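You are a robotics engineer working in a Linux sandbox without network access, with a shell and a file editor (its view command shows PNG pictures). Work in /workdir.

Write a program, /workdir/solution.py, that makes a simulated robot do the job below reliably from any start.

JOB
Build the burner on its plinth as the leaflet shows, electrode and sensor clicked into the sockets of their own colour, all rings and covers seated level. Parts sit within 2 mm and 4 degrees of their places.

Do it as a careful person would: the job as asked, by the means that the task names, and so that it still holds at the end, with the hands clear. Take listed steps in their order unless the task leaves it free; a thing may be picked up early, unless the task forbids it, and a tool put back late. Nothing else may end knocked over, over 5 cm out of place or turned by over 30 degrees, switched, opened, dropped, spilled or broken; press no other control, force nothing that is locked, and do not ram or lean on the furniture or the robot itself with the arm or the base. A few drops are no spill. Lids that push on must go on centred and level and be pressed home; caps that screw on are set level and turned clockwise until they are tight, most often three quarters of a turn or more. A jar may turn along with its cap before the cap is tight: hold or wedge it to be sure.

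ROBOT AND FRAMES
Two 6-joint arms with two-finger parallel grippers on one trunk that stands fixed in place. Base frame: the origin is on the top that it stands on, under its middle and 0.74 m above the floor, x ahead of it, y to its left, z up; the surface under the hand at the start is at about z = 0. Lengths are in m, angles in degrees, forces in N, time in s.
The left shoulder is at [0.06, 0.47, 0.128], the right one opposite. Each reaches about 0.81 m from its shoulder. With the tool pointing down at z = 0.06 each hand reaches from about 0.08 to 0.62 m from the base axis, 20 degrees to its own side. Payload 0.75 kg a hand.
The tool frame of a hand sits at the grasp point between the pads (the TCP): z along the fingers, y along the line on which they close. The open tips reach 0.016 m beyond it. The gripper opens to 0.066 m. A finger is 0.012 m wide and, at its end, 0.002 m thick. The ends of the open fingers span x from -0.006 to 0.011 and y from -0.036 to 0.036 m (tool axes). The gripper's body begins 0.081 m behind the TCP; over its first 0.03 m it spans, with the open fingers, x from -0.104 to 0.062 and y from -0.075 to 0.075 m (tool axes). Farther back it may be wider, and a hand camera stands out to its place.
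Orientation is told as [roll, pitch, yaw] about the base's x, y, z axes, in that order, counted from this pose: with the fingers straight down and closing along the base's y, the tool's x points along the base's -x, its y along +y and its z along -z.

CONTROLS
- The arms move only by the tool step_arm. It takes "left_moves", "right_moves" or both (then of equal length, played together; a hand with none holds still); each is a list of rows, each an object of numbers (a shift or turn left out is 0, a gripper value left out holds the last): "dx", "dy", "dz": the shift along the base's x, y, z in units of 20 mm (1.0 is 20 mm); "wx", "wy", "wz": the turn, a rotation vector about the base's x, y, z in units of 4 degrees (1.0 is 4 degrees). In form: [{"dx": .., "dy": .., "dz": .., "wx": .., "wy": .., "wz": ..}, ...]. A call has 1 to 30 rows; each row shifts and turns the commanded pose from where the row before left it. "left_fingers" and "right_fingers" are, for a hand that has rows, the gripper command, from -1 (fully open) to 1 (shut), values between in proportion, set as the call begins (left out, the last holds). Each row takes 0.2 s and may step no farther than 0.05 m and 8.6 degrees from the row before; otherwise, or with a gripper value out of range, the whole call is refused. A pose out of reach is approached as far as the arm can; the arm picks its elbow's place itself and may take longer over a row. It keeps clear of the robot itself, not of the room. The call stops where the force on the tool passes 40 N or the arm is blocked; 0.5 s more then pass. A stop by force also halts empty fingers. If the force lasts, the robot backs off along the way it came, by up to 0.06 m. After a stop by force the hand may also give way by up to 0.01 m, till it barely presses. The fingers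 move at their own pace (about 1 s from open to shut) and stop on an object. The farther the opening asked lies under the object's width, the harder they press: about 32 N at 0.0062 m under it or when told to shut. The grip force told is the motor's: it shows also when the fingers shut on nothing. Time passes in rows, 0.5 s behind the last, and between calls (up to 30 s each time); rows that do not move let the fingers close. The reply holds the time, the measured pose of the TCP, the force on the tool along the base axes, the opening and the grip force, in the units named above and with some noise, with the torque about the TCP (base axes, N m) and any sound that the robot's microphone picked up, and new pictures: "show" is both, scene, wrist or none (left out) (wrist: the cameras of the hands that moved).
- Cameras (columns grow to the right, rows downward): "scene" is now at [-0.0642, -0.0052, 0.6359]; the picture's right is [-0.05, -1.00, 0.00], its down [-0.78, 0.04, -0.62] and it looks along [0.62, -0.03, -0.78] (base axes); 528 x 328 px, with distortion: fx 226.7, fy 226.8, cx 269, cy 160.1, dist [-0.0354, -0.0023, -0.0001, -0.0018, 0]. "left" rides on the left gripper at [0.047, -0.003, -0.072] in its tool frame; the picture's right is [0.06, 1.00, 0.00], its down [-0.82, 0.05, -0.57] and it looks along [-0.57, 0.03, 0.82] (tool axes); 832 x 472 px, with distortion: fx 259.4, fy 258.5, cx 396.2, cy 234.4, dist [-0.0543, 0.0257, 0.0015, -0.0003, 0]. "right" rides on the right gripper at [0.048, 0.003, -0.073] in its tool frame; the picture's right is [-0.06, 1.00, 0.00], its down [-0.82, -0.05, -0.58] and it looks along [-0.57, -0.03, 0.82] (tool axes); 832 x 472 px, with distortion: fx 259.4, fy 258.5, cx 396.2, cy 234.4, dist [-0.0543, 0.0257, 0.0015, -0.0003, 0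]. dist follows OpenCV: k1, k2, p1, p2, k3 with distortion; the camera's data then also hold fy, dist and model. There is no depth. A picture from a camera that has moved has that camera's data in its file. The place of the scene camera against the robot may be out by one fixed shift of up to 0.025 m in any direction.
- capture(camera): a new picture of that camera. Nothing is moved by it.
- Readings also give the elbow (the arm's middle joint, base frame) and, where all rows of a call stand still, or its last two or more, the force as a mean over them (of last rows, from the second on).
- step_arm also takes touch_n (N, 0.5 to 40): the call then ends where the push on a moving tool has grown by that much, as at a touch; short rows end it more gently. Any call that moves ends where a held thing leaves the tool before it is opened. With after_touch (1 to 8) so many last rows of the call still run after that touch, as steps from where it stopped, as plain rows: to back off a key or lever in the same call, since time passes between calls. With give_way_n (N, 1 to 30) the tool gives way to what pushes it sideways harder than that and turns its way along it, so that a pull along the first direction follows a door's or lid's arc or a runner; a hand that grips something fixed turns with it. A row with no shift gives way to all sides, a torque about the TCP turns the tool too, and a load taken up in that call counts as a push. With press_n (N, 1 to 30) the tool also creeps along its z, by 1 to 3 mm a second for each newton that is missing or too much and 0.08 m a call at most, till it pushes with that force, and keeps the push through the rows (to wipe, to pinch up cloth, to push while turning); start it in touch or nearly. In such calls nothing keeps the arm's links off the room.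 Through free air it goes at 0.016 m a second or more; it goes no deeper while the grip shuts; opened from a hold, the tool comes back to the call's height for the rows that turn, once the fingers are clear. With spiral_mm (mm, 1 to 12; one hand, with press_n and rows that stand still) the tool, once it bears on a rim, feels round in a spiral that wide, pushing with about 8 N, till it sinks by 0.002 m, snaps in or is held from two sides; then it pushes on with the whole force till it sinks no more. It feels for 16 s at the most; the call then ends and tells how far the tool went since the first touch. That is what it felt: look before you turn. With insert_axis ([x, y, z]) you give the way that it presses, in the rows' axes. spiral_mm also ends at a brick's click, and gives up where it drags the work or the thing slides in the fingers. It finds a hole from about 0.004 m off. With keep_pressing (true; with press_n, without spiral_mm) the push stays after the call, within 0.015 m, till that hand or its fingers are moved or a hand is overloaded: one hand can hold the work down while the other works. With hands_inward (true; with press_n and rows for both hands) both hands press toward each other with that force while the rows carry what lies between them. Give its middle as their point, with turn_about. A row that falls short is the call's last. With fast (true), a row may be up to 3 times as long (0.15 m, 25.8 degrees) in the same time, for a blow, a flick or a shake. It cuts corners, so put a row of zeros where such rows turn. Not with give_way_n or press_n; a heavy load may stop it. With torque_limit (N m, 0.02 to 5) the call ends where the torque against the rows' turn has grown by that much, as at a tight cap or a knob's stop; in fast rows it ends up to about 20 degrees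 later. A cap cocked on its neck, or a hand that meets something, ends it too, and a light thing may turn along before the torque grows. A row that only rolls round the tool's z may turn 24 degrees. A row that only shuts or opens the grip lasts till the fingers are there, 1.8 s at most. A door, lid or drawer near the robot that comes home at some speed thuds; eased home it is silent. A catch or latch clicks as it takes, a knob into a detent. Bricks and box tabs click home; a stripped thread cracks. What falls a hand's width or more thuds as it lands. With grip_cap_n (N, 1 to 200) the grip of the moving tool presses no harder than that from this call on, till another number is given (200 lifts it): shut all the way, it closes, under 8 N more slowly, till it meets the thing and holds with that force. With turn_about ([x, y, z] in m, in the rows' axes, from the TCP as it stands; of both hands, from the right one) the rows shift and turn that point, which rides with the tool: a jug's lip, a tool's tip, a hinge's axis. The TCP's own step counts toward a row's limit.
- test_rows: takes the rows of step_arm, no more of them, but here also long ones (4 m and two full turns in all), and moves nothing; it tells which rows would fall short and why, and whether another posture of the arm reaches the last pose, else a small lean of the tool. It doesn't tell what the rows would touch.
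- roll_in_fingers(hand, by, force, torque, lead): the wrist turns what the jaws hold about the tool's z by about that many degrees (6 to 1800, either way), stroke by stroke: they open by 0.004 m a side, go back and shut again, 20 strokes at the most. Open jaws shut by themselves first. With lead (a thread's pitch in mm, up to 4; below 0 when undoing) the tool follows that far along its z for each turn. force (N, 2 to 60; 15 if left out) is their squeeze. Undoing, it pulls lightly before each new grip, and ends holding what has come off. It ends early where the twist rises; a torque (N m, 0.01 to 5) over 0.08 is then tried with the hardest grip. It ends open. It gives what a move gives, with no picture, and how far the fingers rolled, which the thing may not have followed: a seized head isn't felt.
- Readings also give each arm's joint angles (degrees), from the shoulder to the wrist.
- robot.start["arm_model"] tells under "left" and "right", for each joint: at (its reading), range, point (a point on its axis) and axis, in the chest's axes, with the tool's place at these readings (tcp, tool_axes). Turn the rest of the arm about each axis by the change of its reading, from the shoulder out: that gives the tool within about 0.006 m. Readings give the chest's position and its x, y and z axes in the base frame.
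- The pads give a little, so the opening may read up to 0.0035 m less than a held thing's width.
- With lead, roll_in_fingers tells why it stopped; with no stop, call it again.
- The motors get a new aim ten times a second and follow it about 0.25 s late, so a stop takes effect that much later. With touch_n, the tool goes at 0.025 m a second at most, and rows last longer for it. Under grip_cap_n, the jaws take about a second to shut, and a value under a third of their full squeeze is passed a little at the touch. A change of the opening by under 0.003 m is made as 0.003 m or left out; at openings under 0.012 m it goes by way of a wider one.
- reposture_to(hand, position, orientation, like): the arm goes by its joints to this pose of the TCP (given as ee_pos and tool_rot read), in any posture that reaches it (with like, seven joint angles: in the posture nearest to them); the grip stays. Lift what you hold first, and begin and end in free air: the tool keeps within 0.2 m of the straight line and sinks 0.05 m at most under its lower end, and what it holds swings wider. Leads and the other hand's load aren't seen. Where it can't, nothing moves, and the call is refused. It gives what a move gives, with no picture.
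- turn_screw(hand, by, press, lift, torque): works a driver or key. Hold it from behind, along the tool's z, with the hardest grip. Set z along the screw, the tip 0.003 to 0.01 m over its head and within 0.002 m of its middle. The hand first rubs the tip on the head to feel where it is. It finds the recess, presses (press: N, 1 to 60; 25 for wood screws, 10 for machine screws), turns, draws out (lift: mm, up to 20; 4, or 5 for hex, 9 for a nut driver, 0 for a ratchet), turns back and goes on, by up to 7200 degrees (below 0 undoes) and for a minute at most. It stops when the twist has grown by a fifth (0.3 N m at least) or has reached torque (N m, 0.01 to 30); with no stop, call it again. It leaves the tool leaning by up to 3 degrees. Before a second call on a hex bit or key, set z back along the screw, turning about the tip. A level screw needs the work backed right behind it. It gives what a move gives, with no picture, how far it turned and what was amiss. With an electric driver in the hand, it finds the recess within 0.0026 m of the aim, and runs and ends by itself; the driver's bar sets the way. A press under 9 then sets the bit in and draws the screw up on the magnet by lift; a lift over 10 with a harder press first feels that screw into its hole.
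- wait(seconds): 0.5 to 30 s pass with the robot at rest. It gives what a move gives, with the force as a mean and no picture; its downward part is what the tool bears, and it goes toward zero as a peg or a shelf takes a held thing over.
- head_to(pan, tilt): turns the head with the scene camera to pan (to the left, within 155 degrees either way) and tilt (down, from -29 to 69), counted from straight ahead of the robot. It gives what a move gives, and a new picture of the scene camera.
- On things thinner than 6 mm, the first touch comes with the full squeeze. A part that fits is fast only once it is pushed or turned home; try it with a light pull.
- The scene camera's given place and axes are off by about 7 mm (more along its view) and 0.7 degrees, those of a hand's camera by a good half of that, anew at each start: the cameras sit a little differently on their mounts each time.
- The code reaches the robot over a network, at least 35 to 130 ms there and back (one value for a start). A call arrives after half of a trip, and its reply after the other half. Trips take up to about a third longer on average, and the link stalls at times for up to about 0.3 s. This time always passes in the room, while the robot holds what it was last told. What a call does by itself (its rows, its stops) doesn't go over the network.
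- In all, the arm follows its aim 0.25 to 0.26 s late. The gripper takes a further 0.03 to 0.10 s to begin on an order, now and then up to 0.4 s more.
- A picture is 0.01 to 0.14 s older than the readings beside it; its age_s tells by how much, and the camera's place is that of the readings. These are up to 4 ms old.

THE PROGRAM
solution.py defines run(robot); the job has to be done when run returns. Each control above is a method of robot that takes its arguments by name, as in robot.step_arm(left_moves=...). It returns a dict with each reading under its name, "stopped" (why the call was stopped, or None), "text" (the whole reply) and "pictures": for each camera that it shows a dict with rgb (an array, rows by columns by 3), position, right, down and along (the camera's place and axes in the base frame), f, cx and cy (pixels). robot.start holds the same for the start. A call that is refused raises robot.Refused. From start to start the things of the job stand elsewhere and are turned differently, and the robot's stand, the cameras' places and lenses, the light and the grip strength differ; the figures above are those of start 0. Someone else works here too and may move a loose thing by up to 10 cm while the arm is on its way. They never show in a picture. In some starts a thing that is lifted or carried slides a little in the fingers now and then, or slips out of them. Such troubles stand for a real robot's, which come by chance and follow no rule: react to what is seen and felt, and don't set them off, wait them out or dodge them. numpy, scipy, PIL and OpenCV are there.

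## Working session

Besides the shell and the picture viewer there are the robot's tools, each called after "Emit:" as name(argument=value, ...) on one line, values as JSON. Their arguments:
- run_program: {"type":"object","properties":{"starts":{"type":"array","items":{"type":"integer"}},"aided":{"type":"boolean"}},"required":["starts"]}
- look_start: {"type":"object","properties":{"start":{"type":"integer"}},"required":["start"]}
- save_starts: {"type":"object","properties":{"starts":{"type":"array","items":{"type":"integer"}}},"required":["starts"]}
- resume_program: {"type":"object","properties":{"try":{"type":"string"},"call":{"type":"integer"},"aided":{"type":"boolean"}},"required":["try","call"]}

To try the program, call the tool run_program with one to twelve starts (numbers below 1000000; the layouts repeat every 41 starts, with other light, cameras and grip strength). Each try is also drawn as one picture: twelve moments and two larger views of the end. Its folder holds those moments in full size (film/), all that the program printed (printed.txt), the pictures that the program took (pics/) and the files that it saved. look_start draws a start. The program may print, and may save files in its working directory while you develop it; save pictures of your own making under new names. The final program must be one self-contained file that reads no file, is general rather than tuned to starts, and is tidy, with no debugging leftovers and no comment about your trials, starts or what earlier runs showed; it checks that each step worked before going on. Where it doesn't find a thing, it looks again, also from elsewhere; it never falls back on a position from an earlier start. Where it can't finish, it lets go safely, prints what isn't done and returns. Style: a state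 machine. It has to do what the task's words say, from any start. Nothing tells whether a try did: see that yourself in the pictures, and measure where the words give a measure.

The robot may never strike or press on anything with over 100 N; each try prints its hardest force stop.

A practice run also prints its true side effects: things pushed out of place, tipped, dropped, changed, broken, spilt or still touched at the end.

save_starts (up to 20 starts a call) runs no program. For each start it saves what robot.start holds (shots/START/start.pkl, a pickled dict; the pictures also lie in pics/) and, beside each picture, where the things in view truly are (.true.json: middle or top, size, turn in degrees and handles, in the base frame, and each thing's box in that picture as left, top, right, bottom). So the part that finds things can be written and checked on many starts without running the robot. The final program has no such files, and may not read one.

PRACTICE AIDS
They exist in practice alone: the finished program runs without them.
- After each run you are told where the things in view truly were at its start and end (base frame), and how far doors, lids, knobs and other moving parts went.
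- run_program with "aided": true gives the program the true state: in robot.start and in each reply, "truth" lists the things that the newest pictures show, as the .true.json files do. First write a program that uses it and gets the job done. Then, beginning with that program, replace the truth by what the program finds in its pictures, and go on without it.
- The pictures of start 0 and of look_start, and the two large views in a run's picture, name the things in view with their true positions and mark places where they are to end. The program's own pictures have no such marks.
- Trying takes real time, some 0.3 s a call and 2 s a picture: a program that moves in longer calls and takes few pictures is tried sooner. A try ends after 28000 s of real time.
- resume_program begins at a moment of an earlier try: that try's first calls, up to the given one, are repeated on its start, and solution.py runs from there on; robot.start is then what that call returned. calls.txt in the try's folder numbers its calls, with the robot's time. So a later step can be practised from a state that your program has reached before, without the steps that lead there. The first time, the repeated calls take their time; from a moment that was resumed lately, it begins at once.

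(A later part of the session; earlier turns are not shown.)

```bash
cd /workdir; cat src/d_view.py src/f_bench.py
```

```text
# ---------------------------------------------------------------- pictures

class View:
    """A picture, its lens and the camera's frame (x right, y down, z ahead)."""

    def __init__(self, picture):
        self.image = cv2.GaussianBlur(np.asarray(picture['rgb'], np.float32), (0, 0), 0.5)
        self.focus = np.array([picture['f'], picture.get('fy', picture['f'])])
        self.middle = np.array([picture['cx'], picture['cy']])
        self.distortion = picture.get('dist', [0.0] * 5)
        self.frame = pose(picture['position'], squared_up([picture[name] for name in ('right', 'down', 'along')]))
        self.grain = float(np.median(np.linalg.norm(np.diff(self.image[::4], axis=1), axis=2)))
        self.hiders = []
        self.mask([])

    def mask(self, polygons):
        """Leave these polygons and the picture's border out of all searching."""
        self.open = np.pad(np.ones(np.array(self.image.shape[:2]) - 8, np.uint8), 4)
        for polygon in polygons:
            cv2.fillPoly(self.open, [np.int32(polygon)], 0)
            cv2.polylines(self.open, [np.int32(polygon)], True, 0, 9)
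        self.brightness = float(np.median(self.image[::4, ::4][self.open[::4, ::4] > 0].mean(1)))
        self._slants = None

    def behind(self, *hiders):
        """This picture with things (shape, frame) that hide what lies behind them."""
        view = copy.copy(self)
        view.hiders = list(hiders)
        return view

    def seen_from(self, frame):
        """This picture with its camera told in that frame."""
        view = copy.copy(self)
        view.frame = inverse(frame) @ self.frame
        view.hiders = [(shape, inverse(frame) @ place) for shape, place in self.hiders]
        return view

    def pixels(self, points):
        """Pixels of points in the base frame; points outside the lens's cone come out far off the picture."""
        local = (points - self.frame[:3, 3]) @ self.frame[:3, :3]
        depth = np.maximum(local[..., 2], 1e-3)
        x, y = local[..., 0] / depth, local[..., 1] / depth
        k1, k2, p1, p2, k3 = self.distortion
        r2 = x * x + y * y
        scale = 1 + r2 * (k1 + r2 * (k2 + r2 * k3))
        plane = np.stack([x * scale + 2 * p1 * x * y + p2 * (r2 + 2 * x * x),
                          y * scale + 2 * p2 * x * y + p1 * (r2 + 2 * y * y)], -1)
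        return np.where((r2 < 4)[..., None], plane * self.focus + self.middle, -1e3)

    def edge_pixels(self, points, tangents):
        """Pixels of edge points, the edges' normals in the picture, and how long a metre of edge looks."""
        pixels = self.pixels(points)
        along = (self.pixels(points + 1e-4 * tangents) - pixels) / 1e-4
        return pixels, unit(along)[..., ::-1] * (1, -1), np.linalg.norm(along, axis=-1)

    def shows(self, pixels):
        columns = np.clip(np.round(pixels[..., 0]), 0, self.open.shape[1] - 1).astype(int)
        rows = np.clip(np.round(pixels[..., 1]), 0, self.open.shape[0] - 1).astype(int)
        return self.open[rows, columns] > 0

    def unhidden(self, points, hiders):
        """Which points in the base frame this picture shows, with these things in the way."""
        shown = self.shows(self.pixels(points))
        for hider, place in hiders:
            shown &= ~hider.hides(carry(inverse(place), points), carry(inverse(place), self.frame[:3, 3]))
        return shown

    def outline(self, shape, frame):
        """The shape's edge points and tangents that this picture shows, in the shape's frame."""
        points, tangents = shape.outline(carry(inverse(frame), self.frame[:3, 3]))
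        shown = self.unhidden(carry(frame, points), self.hiders)
        return points[shown], tangents[shown]

    def colours(self, shape, frame):
        """The picture's colours at points of the shape's skin that it shows."""
        points = carry(frame, shape.skin[np.linspace(0, len(shape.skin) - 1, 400).astype(int)])
        pixels = self.pixels(points[self.unhidden(points, self.hiders + [(shape, frame)])])
        return sample(self.image, pixels[None])[0] if len(pixels) else np.zeros((0, 3))

    def slants(self):
        """For each pixel the doubled angle of its edge as a vector, of length 0 (no edge) to 1 (a clear one)."""
        if self._slants is None:
            self._slants = edge_slants(self.image, self.grain) * self.open[..., None]
        return self._slants

    def nearest_edges(self, pixels, normals, reach):
        """How far along each normal the nearest edge lies (px), and how clear it is (0 to 1)."""
        steps = np.arange(-reach - 1, reach + 1.01, 0.25)
        tangents = normals[:, ::-1] * (-1, 1)
        across = pixels[:, None] + normals[:, None] * steps[:, None]
        profile = sum(sample(self.image, across + k * tangents[:, None], cv2.INTER_CUBIC)
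                      for k in (-1.5, -0.5, 0.5, 1.5)) / 4
        slope = np.linalg.norm(profile[:, 4:] - profile[:, :-4], axis=2)
        before, here, after = slope[:, :-2], slope[:, 1:-1], slope[:, 2:]
        steps = steps[3:-3]
        peaks = np.where((here > after) & (here >= before), np.maximum(here - 1.2 * self.grain - 0.5, 0), 0)
        best = np.arange(len(pixels)), np.argmax(np.sqrt(peaks) * np.exp(-0.5 * (steps / reach) ** 2), axis=1)
        bend = before[best] - 2 * here[best] + after[best] - 1e-9
        offsets = steps[best[1]] + 0.25 * np.clip(0.5 * (before[best] - after[best]) / bend, -1, 1)
        return offsets, peaks[best] / (peaks[best] + 4)


def sample(image, pixels, method=cv2.INTER_LINEAR):
    return cv2.remap(image, pixels.astype(np.float32), None, method, borderMode=cv2.BORDER_CONSTANT)


def edge_slants(image, grain):
    smooth = cv2.GaussianBlur(image, (0, 0), 0.8)
    gx, gy = cv2.Sobel(smooth, cv2.CV_32F, 1, 0) / 8, cv2.Sobel(smooth, cv2.CV_32F, 0, 1) / 8
    xx, yy, xy = (gx * gx).sum(2), (gy * gy).sum(2), (gx * gy).sum(2)
    return np.dstack([xx - yy, 2 * xy]) / (xx + yy + (2 + grain) ** 2)[..., None]


# ---------------------------------------------------------------- fitting shapes to pictures

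# How far (px) the rounds of a fit look for edges.
WIDE, CLOSE, FINE = (8, 7, 6, 5, 4, 3, 2, 1.5), (4, 3, 2, 2, 1.5, 1.5), (2, 1.5, 1.5)


class Sighting:
    """Where a shape was found, how well that is known, and how much of its outline was met by edges."""

    def __init__(self, frame, certainty, match, count):
        self.frame, self.certainty, self.match, self.count = frame, certainty, match, count


def edge_equations(shape, frame, view, reach):
    """For each outline point: its motion across its edge per step of the frame, the way to go, and a weight."""
    points, tangents = view.outline(shape, frame)
    if not len(points):
        return np.zeros((0, 6)), np.zeros(0), np.zeros(0)
    points = carry(frame, points)
    pixels, normals, _ = view.edge_pixels(points, tangents @ frame[:3, :3].T)
    offsets, weights = view.nearest_edges(pixels, normals, reach)
    by_shift = np.stack([((view.pixels(points + 1e-5 * axis) - pixels) * normals).sum(1) / 1e-5
                         for axis in np.eye(3)], 1)
    return np.hstack([by_shift, np.cross(points - frame[:3, 3], by_shift)]), offsets, weights


def fit(shape, guess, views, spread, reaches=CLOSE):
    """Draw the shape's outline onto the pictures' edges; spread is the guess's doubt along and about x, y, z."""
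    frame, prior = guess, np.diag(np.asarray(spread, float) ** -2.0)
    for reach in reaches:
        rows, offsets, weights = (np.concatenate(column) for column in
                                  zip(*[edge_equations(shape, frame, view, reach) for view in views]))
        step = np.zeros(6)
        for width in (1.0, 0.6, 0.4, 0.3, 0.25):
            trust = weights / (1 + ((offsets - rows @ step) / (width * reach)) ** 2)
            certainty = (rows * trust[:, None]).T @ rows
            step = np.linalg.solve(certainty + prior, rows.T @ (trust * offsets) + prior @ gap(guess, frame))
        frame = nudged(frame, step)
    met = weights * np.exp(-((offsets - rows @ step) / 0.7) ** 2)
    ways = unit(rows[:, :3])
    met_by_way = eigh((ways * met[:, None]).T @ ways, ways.T @ ways + 1e-3 * np.eye(3), eigvals_only=True)
    return Sighting(frame, certainty, np.prod(np.abs(met_by_way)) ** (1 / 3), len(met))


def edge_scores(shape, frames, views, most_points=120):
    """For each of many frames that are much alike, how well the shape's outline runs along edges there."""
    scores, count = np.zeros(len(frames)), 10
    for view in views:
        points, tangents = view.outline(shape, frames[len(frames) // 2])
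        if len(points):
            some = np.linspace(0, len(points) - 1, min(most_points, len(points))).astype(int)
            axes = frames[:, :3, :3].transpose(0, 2, 1)
            pixels, normals, _ = view.edge_pixels(points[some] @ axes + frames[:, None, :3, 3], tangents[some] @ axes)
            slants = sample(view.slants(), pixels)
            nx, ny = normals[..., 0], normals[..., 1]
            scores += (slants[..., 0] * (nx * nx - ny * ny) + slants[..., 1] * 2 * nx * ny).sum(1)
            count += len(some)
    return scores / count


def best_fit(shape, frames, views, spread, keep=3, reaches=CLOSE):
    """The best of the fits that start from the likeliest frames."""
    likeliest = frames[np.argsort(-edge_scores(shape, frames, views))[:keep]]
    return max((fit(shape, frame, views, spread, reaches) for frame in likeliest), key=lambda sighting: sighting.match)


def grid(width, step, third=0.0, third_step=1.0):
    """Vectors on a grid that reaches out by width in x and y, and by third in z."""
    lines = [np.arange(-round(w / s), round(w / s) + 1) * s for w, s in ((width, step), (width, step), (third, third_step))]
    return np.array(list(itertools.product(*lines)))


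def around(frame, shifts=((0, 0, 0),), turns=((0, 0, 0),), height=0.0):
    """The frame, turned in each way about its point at that height, and shifted in each way."""
    axes = Rotation.from_rotvec(np.array(turns, float)).as_matrix() @ frame[:3, :3]
    frames = np.tile(np.eye(4), (len(axes), len(shifts), 1, 1))
    frames[..., :3, :3] = axes[:, None]
    frames[..., :3, 3] = (carry(frame, UP * height) - axes[:, :, 2] * height)[:, None] + shifts
    return frames.reshape(-1, 4, 4)


# ---------------------------------------------------------------- the table seen from above

class Chart:
    """A grid over the part of the table that the arms work on; rows run along x, columns along y."""

    def __init__(self, step):
        self.step, self.corner = step, np.array([0.04, -0.72])
        self.places = self.corner + step * np.moveaxis(np.mgrid[:int(0.62 / step), :int(1.38 / step)], 0, -1)

    def cells(self, points):
        cells = np.round((points[..., :2] - self.corner) / self.step).astype(int)
        return tuple(np.moveaxis(np.clip(cells, 0, np.array(self.places.shape[:2]) - 1), -1, 0))

    def laid(self, view, height):
        """The picture as laid onto the level plane at that height, and where it shows that plane."""
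        pixels = view.pixels(np.dstack([self.places, np.full(self.places.shape[:2], height)]))
        return sample(view.image, pixels), view.shows(pixels)

    def spots(self, shape, frames, views, keep, region=True):
        """The likeliest poses of a shape that stands like one of the frames, but anywhere in the region."""
        layers = functools.cache(lambda level: self.edges(views, level * 4 * MM))
        scores = np.array([self.votes(shape, frame, layers) for frame in frames])
        return [shifted(frames[scores[:, row, column].argmax()], (*self.places[row, column], 0))
                for row, column in self.peaks(scores.max(0), keep, region)]

    def blobs(self, shape, floor, views, keep, region):
        """The places where something of the size of the lying shape stands out most by its colour from all round it."""
        colours, cover, height = 0, 1e-3, floor + shape.radius
        for view in views:
            image, shown = self.laid(view, height)
            colours, cover = colours + shown[..., None] * np.log(image / view.brightness + 0.1), cover + shown[..., None]
        colours = cv2.GaussianBlur(np.float32(colours / cover), (0, 0), 0.4 * shape.radius / self.step)
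        colours -= 0.8 * colours.mean(2, keepdims=True)
        reach, ways = (shape.height / 2 + 0.012) / self.step, np.arange(0, 360, 30) * DEG
        contrasts = [np.linalg.norm(colours - np.roll(colours, (int(reach * np.cos(way)), int(reach * np.sin(way))), (0, 1)), axis=2)
                     for way in ways]
        return [np.append(self.places[row, column], height)
                for row, column in self.peaks(np.min(contrasts, 0), keep, region & (cover[..., 0] > 1))]

    @staticmethod
    def peaks(scores, keep, region):
        """The cells of the highest local peaks in the region."""
        cells = np.argwhere(region & (scores == cv2.dilate(scores, np.ones((15, 15)))))
        return cells[np.argsort(-scores[tuple(cells.T)])[:keep]]

    def votes(self, shape, frame, layers):
        """For each cell, how well the outline of the shape, shifted there, runs along edges."""
        points, tangents = shape.outline(carry(inverse(frame), UP * 0.4))
        points, tangents = carry(frame, points), tangents @ frame[:3, :3].T
        levels = np.round(points[:, 2] / (4 * MM)).astype(int)
        size = int(np.abs(points[:, :2]).max() / self.step) + 1
        cells = np.round(points[:, :2] / self.step).astype(int) + size
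        doubled = 2 * np.arctan2(tangents[:, 1], tangents[:, 0])
        weights = np.c_[np.cos(doubled), -np.sin(doubled), np.ones(len(doubled))]
        votes = np.zeros((3,) + self.places.shape[:2], np.float32)
        for level in set(levels):
            kernel = np.zeros((2 * size + 1, 2 * size + 1, 3), np.float32)
            np.add.at(kernel, tuple(cells[levels == level].T), weights[levels == level])
            for k in range(3):
                votes[k] += cv2.filter2D(layers(level)[k], -1, kernel[..., k], borderType=cv2.BORDER_CONSTANT)
        return (votes[0] + votes[1]) / (votes[2] + 0.4 * len(points))

    def edges(self, views, height):
        """The sums over the pictures of both parts of their edges' slants at that height, and of their cover."""
        total = np.zeros((3,) + self.places.shape[:2], np.float32)
        for view in views:
            image, shown = self.laid(view, height)
            shown = cv2.erode(np.uint8(shown), np.ones((3, 3)))
            total += np.moveaxis(np.dstack([edge_slants(image, view.grain), shown]), -1, 0) * shown
        return total


# ---------------------------------------------------------------- finding the plinth and truing the arms on it

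def find_square(views, shape, doubt):
    """The best fit of a shape with the plinth's outline anywhere on the table, up to quarter turns."""
    frames = Chart(3 * MM).spots(PLINTH_AFAR, [level_pose(0, 0, 0, yaw * DEG) for yaw in range(0, 90, 3)], views, 3)
    return max((fit(shape, frame, views, [0.01, 0.01, doubt, 100 * doubt * DEG, 100 * doubt * DEG, 3 * DEG]) for frame in frames),
               key=lambda sighting: sighting.match)


class Bench:
    """Both arms, trued on the plinth, and the plinth's frame."""

    # Stations from which a hand looks at the plinth: distance, spin, lean outward and lean sideways.
    FAR_STATIONS = ((0.17, 20, 12, 0), (0.12, 80, 5, 0))
    NEAR_STATIONS = ((0.08, 90, 0, 18), (0.08, 10, 30, 0), (0.07, -80, 0, 0), (0.08, -20, 8, -18))

    def __init__(self, robot):
        self.robot, self.ear = robot, Ear()
        self.arms = [Arm(robot, side, self.ear) for side in ('left', 'right')]
        self.plinth = None
        self.views, self.bearings = [], {}

    def park(self, arm):
        """Lift the hand and take it to its own side, out of the way."""
        goal = hand_pose((0.24, 0.42 * arm.sign, 0.24), 0.0)
        if np.linalg.norm(gap(goal, arm.tool())[:3]) < 0.05:
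            return
        if arm.tool()[2, 3] < 0.12:
            arm.rise(0.135 - arm.tool()[2, 3])
        for _ in range(3):
            if arm.tool()[2, 3] > 0.11 and arm.allows(goal):
                break
            arm.glide(shifted(arm.tool(), 0.04 * UP + 0.03 * away_from_trunk(arm.tool())), in_touch=True)
        arm.swing(goal)

    def make_way(self, arm):
        self.park(next(other for other in self.arms if other is not arm))

    def station(self, arm, target, distance, spin, lean, side_lean=0):
        """A pose in easy reach whose fingers point at the target, or as near to it as the arm gets."""
        heading = arm.heading(target)
        outward = np.array([np.cos(heading), np.sin(heading), 0])
        axes = (turn(UP * heading) @ turn([side_lean * DEG, -lean * DEG, 0])
                @ turn(UP * spin * DEG * arm.sign) @ FINGERS_DOWN)
        goals = [pose(target - distance * axes[:, 2] + outward * way * MM, axes)
                 for way in sorted(range(-200, 150, 10), key=abs)]
        return goals[int(np.argmax(arm.solve(goals)[1] > 6 * DEG))]

    def calibrate(self):
        """True both arms on the plinth, which has to stay where it is meanwhile."""
        self.views, self.bearings = [], {}
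        for arm in self.arms:
            arm.set_errors(np.zeros(18))
        self.plinth = before = self.spot_plinth()
        for arm in self.arms:
            self.true_arm(arm)
        if np.linalg.norm(gap(self.spot_plinth(), before)[:2]) > 6 * MM:
            raise Trouble('the plinth was moved')
        self.views = list(self.bearings)
        self.turn_to_sockets()
        trace_keep(self)

    def spot_plinth(self):
        """The plinth's rough pose as the scene camera sees it, turning the head if need be."""
        for arm in self.arms:
            self.park(arm)
        for pan in (0, 20, -20):
            view = View(self.robot.head_to(pan=pan, tilt=54)['pictures']['scene'])
            seen = find_square([view], PLINTH_AFAR, 0.01)
            trace('scene', round(seen.match, 2), seen.frame[:3, 3], yaw_of(seen.frame) / DEG)
            if seen.match > 0.3:
                return level_pose(*seen.frame[:2, 3], 0, yaw_of(seen.frame))
        raise Trouble('the plinth was not found')

    def true_arm(self, arm):
        """Look at the plinth from several sides to learn where this hand and its camera really are."""
        self.make_way(arm)
        for stations, doubt in ((self.FAR_STATIONS, 0.06), (self.NEAR_STATIONS, 0.025)):
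            for station in stations:
                goal = self.station(arm, carry(self.plinth, (0, 0, 0.045)), *station)
                if arm.allows(goal):
                    arm.swing(goal)
                    self.views.append(arm.look())
            own = [view for view in self.views if view.arm is arm]
            self.find_mount(arm, own)
            for view in own:
                if view not in self.bearings:
                    self.take_bearing(view, doubt)
            misfit = self.adjust()
        if misfit > 1 * MM or sum(view in self.bearings for view in own) < 4:
            raise Trouble(f'the {arm.side} arm could not be trued on the plinth')

    def find_mount(self, arm, views):
        """The fingers show in every picture of a hand; where they do tells how its camera is mounted."""
        for view in views:
            view.frame = arm.nominal_mount
            view.mask([])
        shape = finger_shape(views[0].opening)
        seen = best_fit(shape, around(np.eye(4), grid(14 * MM, 1.4 * MM, 18 * MM, 2 * MM)), views, [0.01] * 3 + [0.3 * DEG] * 3)
        arm.mount = inverse(seen.frame) @ arm.nominal_mount
        trace('mount', arm.side, round(seen.match, 2), fmt(gap(seen.frame, np.eye(4))))
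        for view in views:
            arm.place(view)

    def take_bearing(self, view, doubt):
        """Measure the plinth's pose in one picture, searching that far round where it is expected."""
        frame, spread = self.plinth, [0.01] * 3 + [4 * DEG] * 3
        if doubt:
            shifts = grid(doubt, doubt / 16, 0.45 * doubt, 0.11 * doubt)
            frame = best_fit(PLINTH_PLAIN, around(frame, shifts), [view], spread, 4, WIDE).frame
        jolts = around(frame, grid(0, 1, 3 * MM, 1.5 * MM), grid(3 * DEG, 0.75 * DEG, 1.5 * DEG, 0.75 * DEG), 45 * MM)
        seen = best_fit(PLINTH_PLAIN, jolts, [view], spread, 3)
        trace('bearing', view.arm.side, round(seen.match, 2), seen.count, fmt(gap(seen.frame, self.plinth)))
        self.bearings.pop(view, None)
        if seen.match > 0.3 and seen.count > 150:
            scatter = np.linalg.inv(seen.certainty + 1e-3 * np.eye(6)) + np.diag([0.1 * MM] * 3 + [0.03 * DEG] * 3) ** 2
            self.bearings[view] = (view.frame, seen.frame, np.linalg.inv(np.linalg.cholesky(scatter)))

    def adjust(self):
        """Fit the arms' errors and the plinth's pose to all bearings; tells the typical misfit that is left."""
        doubts = np.r_[np.array([0.8, 0.6, 0.8, 2.3, 2.3, 2.3]) * DEG, [0.5 * MM] * 3, [0.3 * DEG] * 3,
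                       6 * MM, 6 * MM, 1.5 * MM, 0.3 * DEG, 0.3 * DEG, 0.1 * DEG]
        start = self.plinth

        def misfits(values):
            for arm, errors in zip(self.arms, values[3:].reshape(2, 18) * doubts):
                arm.set_errors(errors)
            self.plinth = nudged(start, np.array([values[0], values[1], 0, 0, 0, 5 * values[2]]) * 0.01)
            return [gap(camera @ inverse(view.arm.tool(view.joints) @ view.arm.mount) @ self.plinth, seen)
                    for view, (camera, seen, _) in self.bearings.items()]

        def residuals(values):
            weighted = [weight @ misfit for misfit, (_, _, weight) in zip(misfits(values), self.bearings.values())]
            return np.concatenate(weighted + [values[:3] / 4, values[3:]])

        first = np.concatenate([np.zeros(3)] + [arm.errors / doubts for arm in self.arms])
        left = misfits(least_squares(residuals, first, loss='soft_l1', f_scale=2, ftol=1e-4).x)
        for view in self.views:
            view.arm.place(view)
        trace('adjust', self.plinth[:2, 3], round(yaw_of(self.plinth) / DEG, 2), *[f'{np.round(a.offsets / DEG, 2)} {fmt(a.errors[6:12])} {fmt(a.errors[12:])}' for a in self.arms], *['\n      ' + fmt(m) for m in left])
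        return np.median([np.linalg.norm(misfit[:3]) for misfit in left]) if left else np.inf

    def turn_to_sockets(self):
        """Of the plinth's four quarter turns, take the one at which its sockets lie where the model has them."""
        quarters = [self.plinth @ level_pose(0, 0, 0, quarter * np.pi / 2) for quarter in range(4)]
        self.plinth = max(quarters, key=lambda frame: fit(PLINTH_KEYS, frame, self.views, [1e-4] * 6, (1.5,)).match)
        trace('quarter', yaw_of(self.plinth) / DEG, [round(fit(PLINTH_KEYS, frame, self.views, [1e-4] * 6, (1.5,)).match, 2) for frame in quarters])

    def survey(self, arm, sideways=0.0):
        """Pictures from high up that cover this arm's half of the table."""
        self.make_way(arm)
        views = []
        for x, y, lean in ((0.22, 0.15, -10), (0.2, 0.3, -5), (0.33, 0.3, 0), (0.36, 0.3, 15)):
            goal = hand_pose((x, (y + sideways) * arm.sign, 0.26), 0.0, -lean * DEG)
            if arm.allows(goal):
                arm.swing(goal)
                views.append(arm.look())
        return views

    def look_round(self, arm, place):
        """Two close pictures of a place, from different sides."""
        self.make_way(arm)
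        views = []
        for station in ((0, 8, 18), (0, 8, -18), (0, -12, 10), (0, 25, 0), (60, 0, 0), (-60, 0, 0)):
            goal = self.station(arm, place, 0.085, *station)
            if len(views) < 2 and arm.allows(goal):
                arm.swing(goal, **arm.fingers(WIDEST))
                views.append(arm.look())
        if not views:
            raise Trouble('no camera gets near it')
        return views
```

```bash
cd /workdir; cat nt.sh; cat ed.py; cat harness.py; ls runs | tail -30; cat ex14.py
```

```text
#!/bin/bash
# nt.sh run start first last [regex]
awk -v a=$3 -v b=$4 '$1+0>=a && $1+0<=b && $0 !~ /^ /' runs/$(printf %03d $1)_start$2/notes.txt | grep -E "${5:-.}" | grep -vE "${6:-^$}" | sed -E 's/ +/ /g; s/\[ /[/g; s/ \]/]/g' | cut -c1-${W:-210}
def sub(f,a,b,cnt=1):
    f='/workdir/src/'+f;s=open(f).read();assert a in s,(f,a);open(f,'w').write(s.replace(a,b,cnt))
def between(f,a,b,new):
    f='/workdir/src/'+f;s=open(f).read();i=s.index(a);j=s.index(b,i) if b else len(s);open(f,'w').write(s[:i]+new+s[j:])


# ================================================================ development harness
import os, pickle, time, traceback, glob
np.set_printoptions(precision=3, suppress=True, linewidth=200)
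LOG = []
NOTES = None
def fmt(g): return str(np.round(g[:3] / MM, 1)) + str(np.round(g[3:] / DEG, 2))
def trace(*a):
    clock = next((o['clock'] for _, _, o in LOG[::-1] if 'clock' in o), 0)
    print(len(LOG) - 1, clock, *a, file=NOTES, flush=True)
def trace_view(v): v.call = len(LOG) - 1
def trace_tint(s, t): s.tint = np.round(t, 2)
def trace_keep(b): pickle.dump(([(a.errors, a.mount) for a in b.arms], b.plinth), open('cal.pkl', 'wb'))
def trace_search(*a): pass
def trace_(*a): pass
DRAWN = []
def trace_draw(views, shape, frame, at=None):
    for v in views:
        if not hasattr(v, 'call'): continue
        pts = v.pixels(carry(frame, v.outline(shape, frame)[0]))
        centre = carry(frame, UP * shape.height / 2 if at is None else at)
        size = 0.03 if at is not None else max(shape.radius * 1.25, shape.height * 0.7)
        DRAWN.append((v.call, v.arm.side, np.float32(pts), v.pixels(centre), size * 259 / np.linalg.norm(centre - v.frame[:3, 3])))
class Recorder:
    def __init__(s, robot, past=()):
        s.robot = robot; s.past = list(past)
        s.start = s.past.pop(0)[2] if s.past else robot.start
        s.Refused = robot.Refused if robot else RuntimeError
        LOG.append(('start', {}, s.start))
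    def __getattr__(s, name):
        def call(**k):
            if s.past:
                n, k0, o = s.past.pop(0)
                assert n == name, ('replay differs', len(LOG), n, name)
            elif s.robot is None: raise KeyboardInterrupt
            else: o = getattr(s.robot, name)(**k); o['wall'] = time.time()
            LOG.append((name, k, dict(o, pictures={c: {x: y for x, y in p.items() if x != 'rgb'} for c, p in (o.get('pictures') or {}).items()})))
            return o
        return call
real_run = run
def run(robot):
    global NOTES
    NOTES = open('notes.txt', 'w')
    try: real_run(Recorder(robot))
    except Exception: trace(traceback.format_exc()); print(traceback.format_exc()[-600:])
    finally: pickle.dump(LOG, open('log.pkl', 'wb')); pickle.dump(DRAWN, open('drawn.pkl', 'wb'))
022_start30
022_start39
022_start5
022_start7
022_start8
023_start45
023_start49
023_start52
023_start54
023_start56
023_start59
023_start60
023_start63
023_start65
023_start69
023_start73
023_start80
024_start60
025_start102
025_start41
025_start42
025_start43
025_start44
025_start46
025_start47
025_start48
025_start50
025_start51
025_start53
025_start61
# resume with the state of an earlier try: calibration taken from its folder, first parts placed
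import pickle as _p
_D, _PLACED, _LATCHED = '/workdir/runs/023_start60/', 4, 0
def run(robot):
    now = robot.start
    robot.start = dict(_p.load(open(_D + 'log.pkl', 'rb'))[0][2])
    for c in ('left', 'right'): robot.start['pictures'][c]['rgb'] = np.zeros((472, 832, 3), np.uint8)
    job = Job(robot); b = job.bench
    cal, b.plinth = _p.load(open(_D + 'cal.pkl', 'rb'))
    for a, (e, m) in zip(b.arms, cal):
        a.set_errors(e); a.mount = m; a.read(now); a.aim, a.command, a.sag = a.joints, a.reading, np.zeros(6)
    def calibrate():
        t = job.table
        for part, s in zip(t.parts, _p.load(open('/workdir/snaps/holds_23_60.pkl', 'rb'))[0]['seats']):
            part.seat = s
        t.stages = [PLINTH]
        for part in t.parts: t.stages.append(t.stages[-1].joined(part.shape, part.seat / MM))
        for part in t.parts[:_PLACED]: part.placed = True
        t.holder = level_pose(0.4, -0.4, 0); job.calibrated = True; b.ear.latched = _LATCHED; job.arm = b.arms[0]; job.part = t.parts[3]
        return job.survey
    job.calibrate = calibrate
    job.run()
```

View /workdir/start0/pics/000_scene.png

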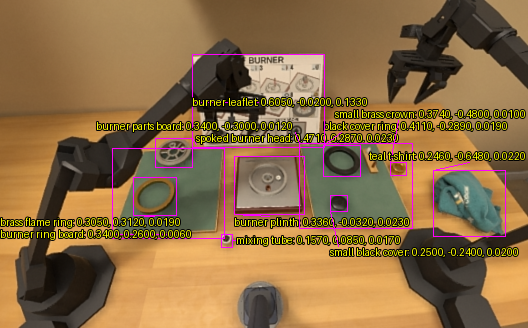

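```bash
cd /workdir; grep -n "SETBACK\|heard\|!!" runs/025_start102/notes.txt | cut -c1-200; echo; grep -n "SETBACK\|heard\|!!" runs/025_start48/notes.txt | cut -c1-200;  echo; grep -n "SETBACK\|heard\|!!" runs/025_start61/notes.txt | cut -c1-200; echo; grep -n "SETBACK\|heard\|!!" runs/025_start46/notes.txt | cut -c1-200
```

```text
144:137 209.9 heard ['heard: snap'] 1
202:196 287.0 heard ['heard: snap'] 2
224:240 341.8 SETBACK the fingers do not get round it
263:312 440.8 SETBACK the fingers do not get round it
302:384 541.3 SETBACK the fingers do not get round it
341:452 651.7 SETBACK the fingers do not get round it
423:556 795.3 SETBACK it does not go home
438:572 811.8 heard ['heard: pop'] 1
448:576 815.9 heard ['heard: snap'] 2
456:584 827.7 SETBACK it does not sit well

152:151 229.2 heard ['heard: snap'] 1
211:219 308.1 heard ['heard: snap'] 2
291:304 420.0 heard ['heard: pop, pop'] 0
325:335 459.1 heard ['heard: snap'] 1
342:356 485.6 heard ['heard: snap'] 2
495:518 688.5 SETBACK it was moved
560:599 779.9 SETBACK it does not sit well

138:125 208.3 heard ['heard: snap'] 1
207:207 311.2 heard ['heard: snap'] 2
229:251 366.7 SETBACK the fingers do not get round it
294:341 485.8 heard ['heard: pop'] 1
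304:345 489.7 heard ['heard: snap'] 2
347:389 553.6 heard ['heard: pop'] 1
375:417 582.9 heard ['heard: snap'] 2

145:131 221.6 heard ['heard: snap'] 1
203:192 299.9 heard ['heard: snap'] 2
224:218 336.8 SETBACK the fingers do not get round it
328:338 522.6 heard ['heard: pop'] 1
330:339 525.0 heard ['heard: snap'] 2
```

```bash
cd /workdir; W=230 ./nt.sh 25 102 196 620 . "swing|search|allows|^[0-9]+ [0-9.]+ (hover|grip)" | head -150
```

```text
196 287.0 heard ['heard: snap'] 2
196 287.0 pressed [-0.6 0.6 -2.5][-0.24 -0.13 -0.06] [10.9 -16.4 21.1]
199 290.5 == choose flame sensor
199 290.5 plans [(17.1, 'left', 60, 41), (17.5, 'left', 60, 41), (20.4, 'left', 55, 41), (20.7, 'right', 60, 36)]
199 290.5 == inspect mixing tube
206 301.0 inspect 0.38 [1. 0.28] [0.066 -1.639 -1.216] [0.221 0.098 0.013] 91.9
206 301.0 == grasp mixing tube
206 301.0 plans [(21.0, 'left', 60, 41), (24.3, 'left', 60, 41), (31.0, 'left', 55, 41), (38.3, 'left', 55, 41)]
211 310.1 last look 0.35 0.4 [0.95 0.28] [-0.1 3.5 -6.7][3.91 0.01 0.92]
218 317.6 reach [1.3 1.7 -3.9][0.54 0.32 -0.01]
225 325.5 reach [-1.2 0.6 -4.1][0.96 0.39 0.05]
232 333.1 reach [0.7 2.6 -4.][1.27 0.2 -0.13]
239 340.5 reach [0.8 1.8 -4.1][1.36 0.27 0.13]
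240 341.8 SETBACK the fingers do not get round it
240 341.8 == survey mixing tube
269 373.4 find plinth 0.53 [-0.5 0.5 -0.3][0.1 -0. 0.]
269 373.4 == choose mixing tube
269 373.4 plans [(17.1, 'left', 60, 41), (17.5, 'left', 60, 41), (20.3, 'left', 55, 41), (20.5, 'right', 60, 36)]
269 373.4 == inspect mixing tube
278 401.9 inspect 0.36 [0.99 0.28] [0.004 -1.529 -1.229] [0.22 0.098 0.013] 91.7
278 401.9 == grasp mixing tube
278 401.9 plans [(20.5, 'left', 60, 41), (23.7, 'left', 60, 41), (29.9, 'left', 55, 41), (36.2, 'right', 60, 36)]
283 410.4 last look 0.34 0.35 [0.93 0.29] [0.1 3.4 -6.2][4.09 0.04 0.72]
290 417.4 reach [2.1 2.3 -3.2][0.67 0.05 0.29]
297 425.0 reach [-0.4 1. -3.6][0.99 0.16 -0.17]
304 432.1 reach [-0.2 2.8 -3.5][1.42 0.35 0.11]
311 439.4 reach [1.6 1.7 -3.4][1.57 0.23 0.39]
312 440.8 SETBACK the fingers do not get round it
312 440.8 == survey mixing tube
341 472.6 find plinth 0.55 [-0.4 -0.2 -0.1][-0.01 0.11 0.02]
341 472.6 == choose mixing tube
341 472.6 plans [(17.6, 'left', 60, 41), (17.9, 'left', 60, 41), (19.5, 'right', 60, 36), (19.5, 'left', 55, 41)]
341 472.6 == inspect mixing tube
350 502.2 inspect 0.34 [0.99 0.29] [0.502 -1.752 -2.204] [0.221 0.098 0.011] 88.0
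350 502.2 == grasp mixing tube
350 502.2 plans [(18.2, 'left', 60, 41), (18.2, 'left', 60, 41), (20.8, 'right', 60, 36), (21.2, 'left', 55, 41)]
355 511.0 last look 0.35 0.39 [0.95 0.29] [-0.8 2.4 -3.9][4.74 -0.02 1.61]
362 517.5 reach [0.8 0.7 -2.3][0.11 0.32 -0.26]
369 524.5 reach [-1. -0.4 -2.2][0.17 0.01 -0.12]
376 532.1 reach [-1. 0.3 -2.3][0.65 0.24 -0.22]
383 540.0 reach [-0.4 0.5 -2.1][0.68 0.28 -0.08]
384 541.3 SETBACK the fingers do not get round it
384 541.3 == survey mixing tube
413 573.5 find plinth 0.54 [0.3 0. -0.2][0. 0.08 0.02]
413 573.5 == choose mixing tube
413 573.5 plans [(16.9, 'left', 60, 41), (17.2, 'left', 60, 41), (17.4, 'left', 55, 41), (18.6, 'left', 55, 41)]
413 573.5 == inspect mixing tube
422 613.1 inspect 0.36 [1. 0.28] [0.069 -0.35 -1.271] [0.221 0.098 0.014] 92.2
422 613.1 == grasp mixing tube
422 613.1 plans [(21.5, 'left', 60, 41), (24.1, 'left', 60, 41), (32.3, 'left', 55, 41), (39.1, 'left', 55, 41)]
428 623.0 last look 0.29 0.33 [0.92 0.31] [-0.1 3.2 -6.][3.65 -0.01 1.08]
435 631.1 reach [2.1 3.7 -5.4][0.76 0.16 0.32]
437 633.7 reach [-2.1 1.4 -6.1][0.93 0.45 -0.22]
444 642.0 reach [1.1 2.4 -5.5][1.23 0.34 0.14]
451 650.4 reach [1.2 2.2 -5.6][1.72 0.39 0.45]
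452 651.7 SETBACK the fingers do not get round it
452 651.7 == survey mixing tube
481 683.8 find plinth 0.51 [0.2 0.3 -0.6][0.09 -0.08 -0.1]
481 683.8 == choose mixing tube
481 683.8 plans [(16.9, 'left', 60, 41), (17.8, 'left', 60, 41), (19.3, 'left', 55, 41), (19.5, 'left', 55, 41)]
481 683.8 == inspect mixing tube
490 722.4 inspect 0.37 [0.99 0.27] [-0.175 -1.651 -0.832] [0.221 0.098 0.013] 91.7
490 722.4 == grasp mixing tube
490 722.4 plans [(20.6, 'left', 60, 41), (22.9, 'left', 60, 41), (30.1, 'left', 55, 41), (36.6, 'left', 55, 41)]
495 732.3 last look 0.28 0.27 [0.92 0.3] [0.5 2.2 -4.5][-0.86 -0.01 -0.05]
502 738.9 reach [-1.3 -1.2 -2.1][0.31 0.05 -0.05]
504 741.8 reach [1.2 1. 0.6][0.2 -0.03 0.18]
505 742.8 == lift mixing tube
508 746.9 hold 0.28 67 [-0.4 -0.2 -0.5][-0.06 1.88 0.1] slid 0.33 [0.1 -0.2 -1.3][-0.08 2.82 0.14]
508 746.9 == bring mixing tube
508 746.9 seats [10.4 11.1 12.9]
511 752.9 hold 0.38 67 [-0.4 -0.2 -0.5][-0.02 0.87 0.03] slid 0.4 [-0.4 -0.3 -1.6][-0.02 -1.79 0.03]
511 752.9 plinth 0.62 264 [0.2 -0.2 0.2][-0.04 -0.01 -0.2]
511 752.9 == align mixing tube
516 758.8 hold 0.34 60 [-0.4 -0.1 -0.3][-0.01 1.7 0.01] slid 0.33 [0. -0.1 0.1][-0.07 5.2 0.13]
516 758.8 plinth 0.53 417 [-0.2 -0.4 0.2][-0.01 -0.05 0.15]
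518 760.5 steer (1.5, 0.5) 0 (0.6, 0.7) 0 (0.3, 0.8) [-0.2 -0.1 -0.][-0.86 0.46 0.17]
519 761.3 hold 0.3 53 [-0.5 0. -0.5][-0.02 1.22 0.04] slid 0.28 [-0.4 0. -1.9][-0.17 -2.22 0.28]
519 761.3 plinth 0.5 345 [-0.2 0.5 -0.3][-0.15 0.18 -0.08]
520 762.5 steer (0.6, 0.6) 35 (0.3, 0.7) [0.3 -0. -0.][-0.9 0.3 0.15]
521 763.3 hold 0.34 52 [-0.6 -0. -0.3][0.01 0.86 -0.01] slid 0.24 [-1.3 0.1 -1.7][-0.06 -5.18 0.09]
521 763.3 plinth 0.54 372 [0.1 -0.5 0.3][0.17 -0.19 0.07]
521 763.3 aligned [0.4 -0.1 17.1][-0.09 -0.57 -0.23]
521 763.3 == insert mixing tube
523 766.4 sink [0.51, 0.16] [-4.3 4.5 9.6]
523 766.4 sunk [-0.9 -0.7 11.8][-0.01 0.47 0.19]
524 767.2 hold 0.36 50 [-0.4 0.1 -0.5][-0. 1.71 0.] slid 0.27 [-0.7 0.3 -2.6][-0.29 -3.63 0.48]
524 767.2 plinth 0.54 296 [-0. 0. -0.3][0.12 -0.04 -0.1]
524 767.2 in [-0.6 -0.6 12.1][0.64 0.22 0.3]
528 770.4 stir 4 0.45
530 772.4 sink [0.29, 0.13] [0. -1.9 7.5]
530 772.4 sunk [-2.8 -4.3 9.7][-0.19 2.17 1.05]
531 773.1 hold 0.41 40 [-0.8 0. -0.3][-0.07 1.48 0.13] slid 0.38 [-2. 0.1 0.4][-0.06 -2.15 0.1]
531 773.1 plinth 0.49 285 [-0.2 0.4 -0.2][0.01 0.01 -0.17]
531 773.1 in [-2.6 -5.1 9.7][-0.46 2.09 1.28]
534 775.6 stir 3 0.44
536 777.5 sink [0.22, 0.03] [-4.3 3.5 10.2]
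536 777.5 sunk [-2.4 -5.4 6.8][-0.65 3.78 1.94]
537 778.3 hold 0.38 39 [-0.7 -0. -0.2][-0.06 1.43 0.12] slid 0.36 [-2. -0.1 0.7][0.06 -2. -0.1]
537 778.3 plinth 0.42 381 [0.4 -0.1 0.1][-0.05 0.06 0.27]
537 778.3 in [-2.9 -5.4 6.6][-0.66 3.8 1.7]
542 782.4 stir 5 0.37
543 783.4 sink [-0.03] [-4.9 9.6 13.6]
543 783.4 sunk [-3.1 -6.2 6.6][-0.98 5.27 2.35]
544 784.1 hold 0.41 38 [-0.8 0. -0.4][0.01 1.8 -0.02] slid 0.3 [-2.1 -0.2 0.6][0.13 -2.01 -0.22]
544 784.1 plinth 0.39 389 [0.3 -0.1 0.1][0.01 -0.04 0.25]
544 784.1 in [-3.2 -6.1 6.7][-0.6 5.37 2.13]
553 791.6 stir 9 0.45
553 791.6 == withdraw mixing tube
556 795.3 hold 0.23 56 [0.2 -0. 0.1][-0.04 -0.16 0.06] slid 0.32 [2.3 0.1 -5.7][0.14 5.34 -0.27]
556 795.3 plinth 0.48 503 [-0.3 -0.3 0.1][-0.12 -0.05 -0.38]
556 795.3 SETBACK it does not go home
556 795.3 == align mixing tube
561 800.8 hold 0.54 53 [0. 0.2 -0.1][0.07 0.05 -0.15] slid 0.42 [-0.9 0.2 0.][0.04 -5.09 -0.09]
561 800.8 plinth 0.47 443 [-0.2 -0. 0.2][0.02 0.03 -0.04]
563 802.5 steer (0.9, 0.2) 0 (0.8, 0.2) 0 (0.2, 0.2) [-0.2 -0.1 -0.][0.15 0.13 -0.35]
564 803.2 hold 0.55 52 [-0. 0.2 -0.1][0.05 0.07 -0.12] slid 0.41 [-0.3 0.3 0.8][0.16 1.14 -0.35]
564 803.2 plinth 0.46 362 [0.2 -0. -0.1][0.05 0.03 0.17]
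564 803.2 aligned [0.6 -0.7 16.8][-0.73 -0.67 0.17]
564 803.2 == insert mixing tube
568 808.5 sink [0.63, 0.45, 0.32, 0.11] [-3.2 1.1 7.4]
568 808.5 sunk [-0.7 -1. 4.3][-0.26 0.62 0.52]
569 809.3 hold 0.32 29 [-0. 0. -0.][-0.01 0.16 0.02] slid 0.37 [-3.9 0. 4.6][0.04 -5.13 -0.07]
569 809.3 plinth 0.42 419 [0.2 0.8 0.1][0.13 -0.04 -0.03]
569 809.3 in [-1.1 -1.6 3.7][-0.33 0.54 0.56]
572 811.8 heard ['heard: pop'] 1
572 811.8 stir 3 0.46
573 812.6 sink [0.13] [1.9 -0.8 5.1]
573 812.6 sunk [-1.5 -2.2 0.4][-0.54 1.87 1.2]
574 813.3 hold 0.63 17 [-0. 0. -0.1][0.04 0.07 -0.09] slid 0.64 [0.5 -0. -0.9][0.01 0.09 -0.02]
574 813.3 plinth 0.55 135 [-0.9 -0.6 -0.2][-0.03 -0.01 0.33]
574 813.3 in [-0.4 -1.7 0.6][-0.58 2.13 0.96]
574 813.3 == centre mixing tube
574 813.3 == release mixing tube
575 814.4 relaxed [-0.4 -1.6 0.8][-0.57 2.31 1.05] [3.1 -2.8 0.1]
576 815.9 heard ['heard: snap'] 2
576 815.9 let go [-0.5 -1.3 0.5][-0.45 2.24 1.02] [-1.4 0.8 -0.7]
578 819.1 == verify mixing tube
584 827.7 plinth 0.55 1405 [-6.3 1.1 0.][-0.09 0.07 0.26]
584 827.7 verify 0.38 [0.68 0.17] [1.7 0.4 1.9][-1.12 -14.6 0.02] level 0.11 [1.44 -0.084 1.885]
584 827.7 SETBACK it does not sit well
584 827.7 == grasp mixing tube
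584 827.7 plans [(2.8, 'right', 12, 41), (2.9, 'right', 18, 41), (2.9, 'right', 6, 41), (2.9, 'left', 12, 41)]
592 844.0 last look 0.57 0.55 [0.58 0.17] [-0.2 -0.2 3.2][-1.68 -2.65 -0.48]
595 847.2 reach [1.2 0.8 0.2][0.07 -0.07 -0.09]
596 848.2 == lift mixing tube
599 851.9 hold 0.39 81 [-0.6 0.1 -0.6][0.68 -1.03 -0.13] slid 0.37 [-1.3 0.2 0.2][0.44 -1.54 -0.08]
599 851.9 == bring mixing tube
599 851.9 seats [0.4 0.5 0.5]
602 857.6 hold 0.34 81 [-0.8 0.1 -0.6][0.65 -1.5 -0.12] slid 0.39 [-2.1 0. 0.3][0.57 -2.92 -0.11]
```

```bash
cd /workdir; cat replay.py; cat t24.py; cat sh.py; ls runs/025_start102; ls runs/025_start102/pics | head; du -sh runs; df -h . | tail -1
```

```text
# replay.py run start : replays a run's own solution on its log and dumps the inputs of every Hold.measure
import sys,pickle,os,time
import lg
rn,st=int(sys.argv[1]),int(sys.argv[2])
src=open(f'/workdir/runs/{rn:03d}_start{st}/solution.py').read()
L=lg.ld(rn,st)
os.makedirs(f'/tmp/rp{st}',exist_ok=True);os.chdir(f'/tmp/rp{st}')
exec(compile(src,'sol','exec'))
NOTES=open('notes.txt','w')
H=[]
old=Hold.measure
def measure(s,view):
    rec=dict(call=view.call,part=s.part.name,side=s.arm.side,gripped=s.gripped,before=s.frame,tool=s.arm.tool(view.joints),cam=view.frame,mount=s.arm.mount,opening=view.opening,
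             hiders=[(JOB.table.stages.index(a),b) for a,b in view.hiders],seats=[p.seat for p in JOB.table.parts],now=s.arm.tool(),hold=id(s),plinth=JOB.plinth,taken=s.taken_from)
    old(s,view);rec['after']=s.frame;H.append(rec)
Hold.measure=measure
t=time.time()
JOB=Job(Recorder(None,L))
try: JOB.run()
except BaseException as e: print('ended',repr(e))
pickle.dump(H,open(f'/workdir/snaps/holds_{rn}_{st}.pkl','wb'));print(st,len(H),len(LOG),len(L),time.time()-t)
# side by side: raw and overlay for given calls
import sys,pickle,numpy as np,cv2
from lg import tile,crop,ld
ims=[]
for spec in sys.argv[1:]:
    r,st,call,k=map(int,spec.split(':'));L=ld(r,st);D=[d for d in pickle.load(open(f'runs/{r:03d}_start{st}/drawn.pkl','rb')) if d[0]==call]
    _,side,pts,c,rad=D[k];w=2*rad*1.05;sc=420/w
    im=np.ascontiguousarray((255*(crop(np.float32(L[call][2]['pictures'][side]['rgb']),*c,w,w,sc,False).clip(0,255)/200).clip(0,1)**.55).astype(np.uint8));ims.append(im[::-1,::-1].copy())
    for p in pts: cv2.circle(im,tuple(int(x) for x in (p-c+w/2)*sc*16),12,(0,255,255),-1,cv2.LINE_AA,4)
    ims.append(im[::-1,::-1])
tile(ims,4)
# sh.py run:start:first:last ... [cols] : overlays drawn by the program between these calls
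import sys,pickle,glob,numpy as np,cv2
from lg import tile,crop,ld
A=sys.argv[1:];cols=int(A.pop()) if ':' not in A[-1] else 5;W=1700//cols;ims=[];lab=[]
for spec in A:
    r,st,a,b=map(int,spec.split(':'));d=f'runs/{r:03d}_start{st}';L=ld(r,st);D=pickle.load(open(d+'/drawn.pkl','rb'))
    for call,side,pts,c,r in D:
        if a<=call<=b:
            w=2*r*1.15;sc=W/w;im=L[call][2]['pictures'][side]['rgb']
            im=np.ascontiguousarray((255*(crop(np.float32(im),*c,w,w,sc,False).clip(0,255)/255)**.65).astype(np.uint8))
            for p in pts: cv2.circle(im,tuple(int(x) for x in (p-c+w/2)*sc*16),12,(0,255,255),-1,cv2.LINE_AA,4)
            ims.append(im[::-1,::-1]);lab.append(f'{st}:{call}')
    del L
tile(ims,cols,labels=lab)
cal.pkl
calls.txt
drawn.pkl
film
film.png
log.pkl
notes.txt
pics
printed.txt
solution.py
000_left.json
000_left.png
000_right.json
000_right.png
000_scene.json
000_scene.png
006_scene.json
006_scene.png
010_left.json
010_left.png
4.4G	runs
/dev/vda        252G  6.1G   76G   8% /
```

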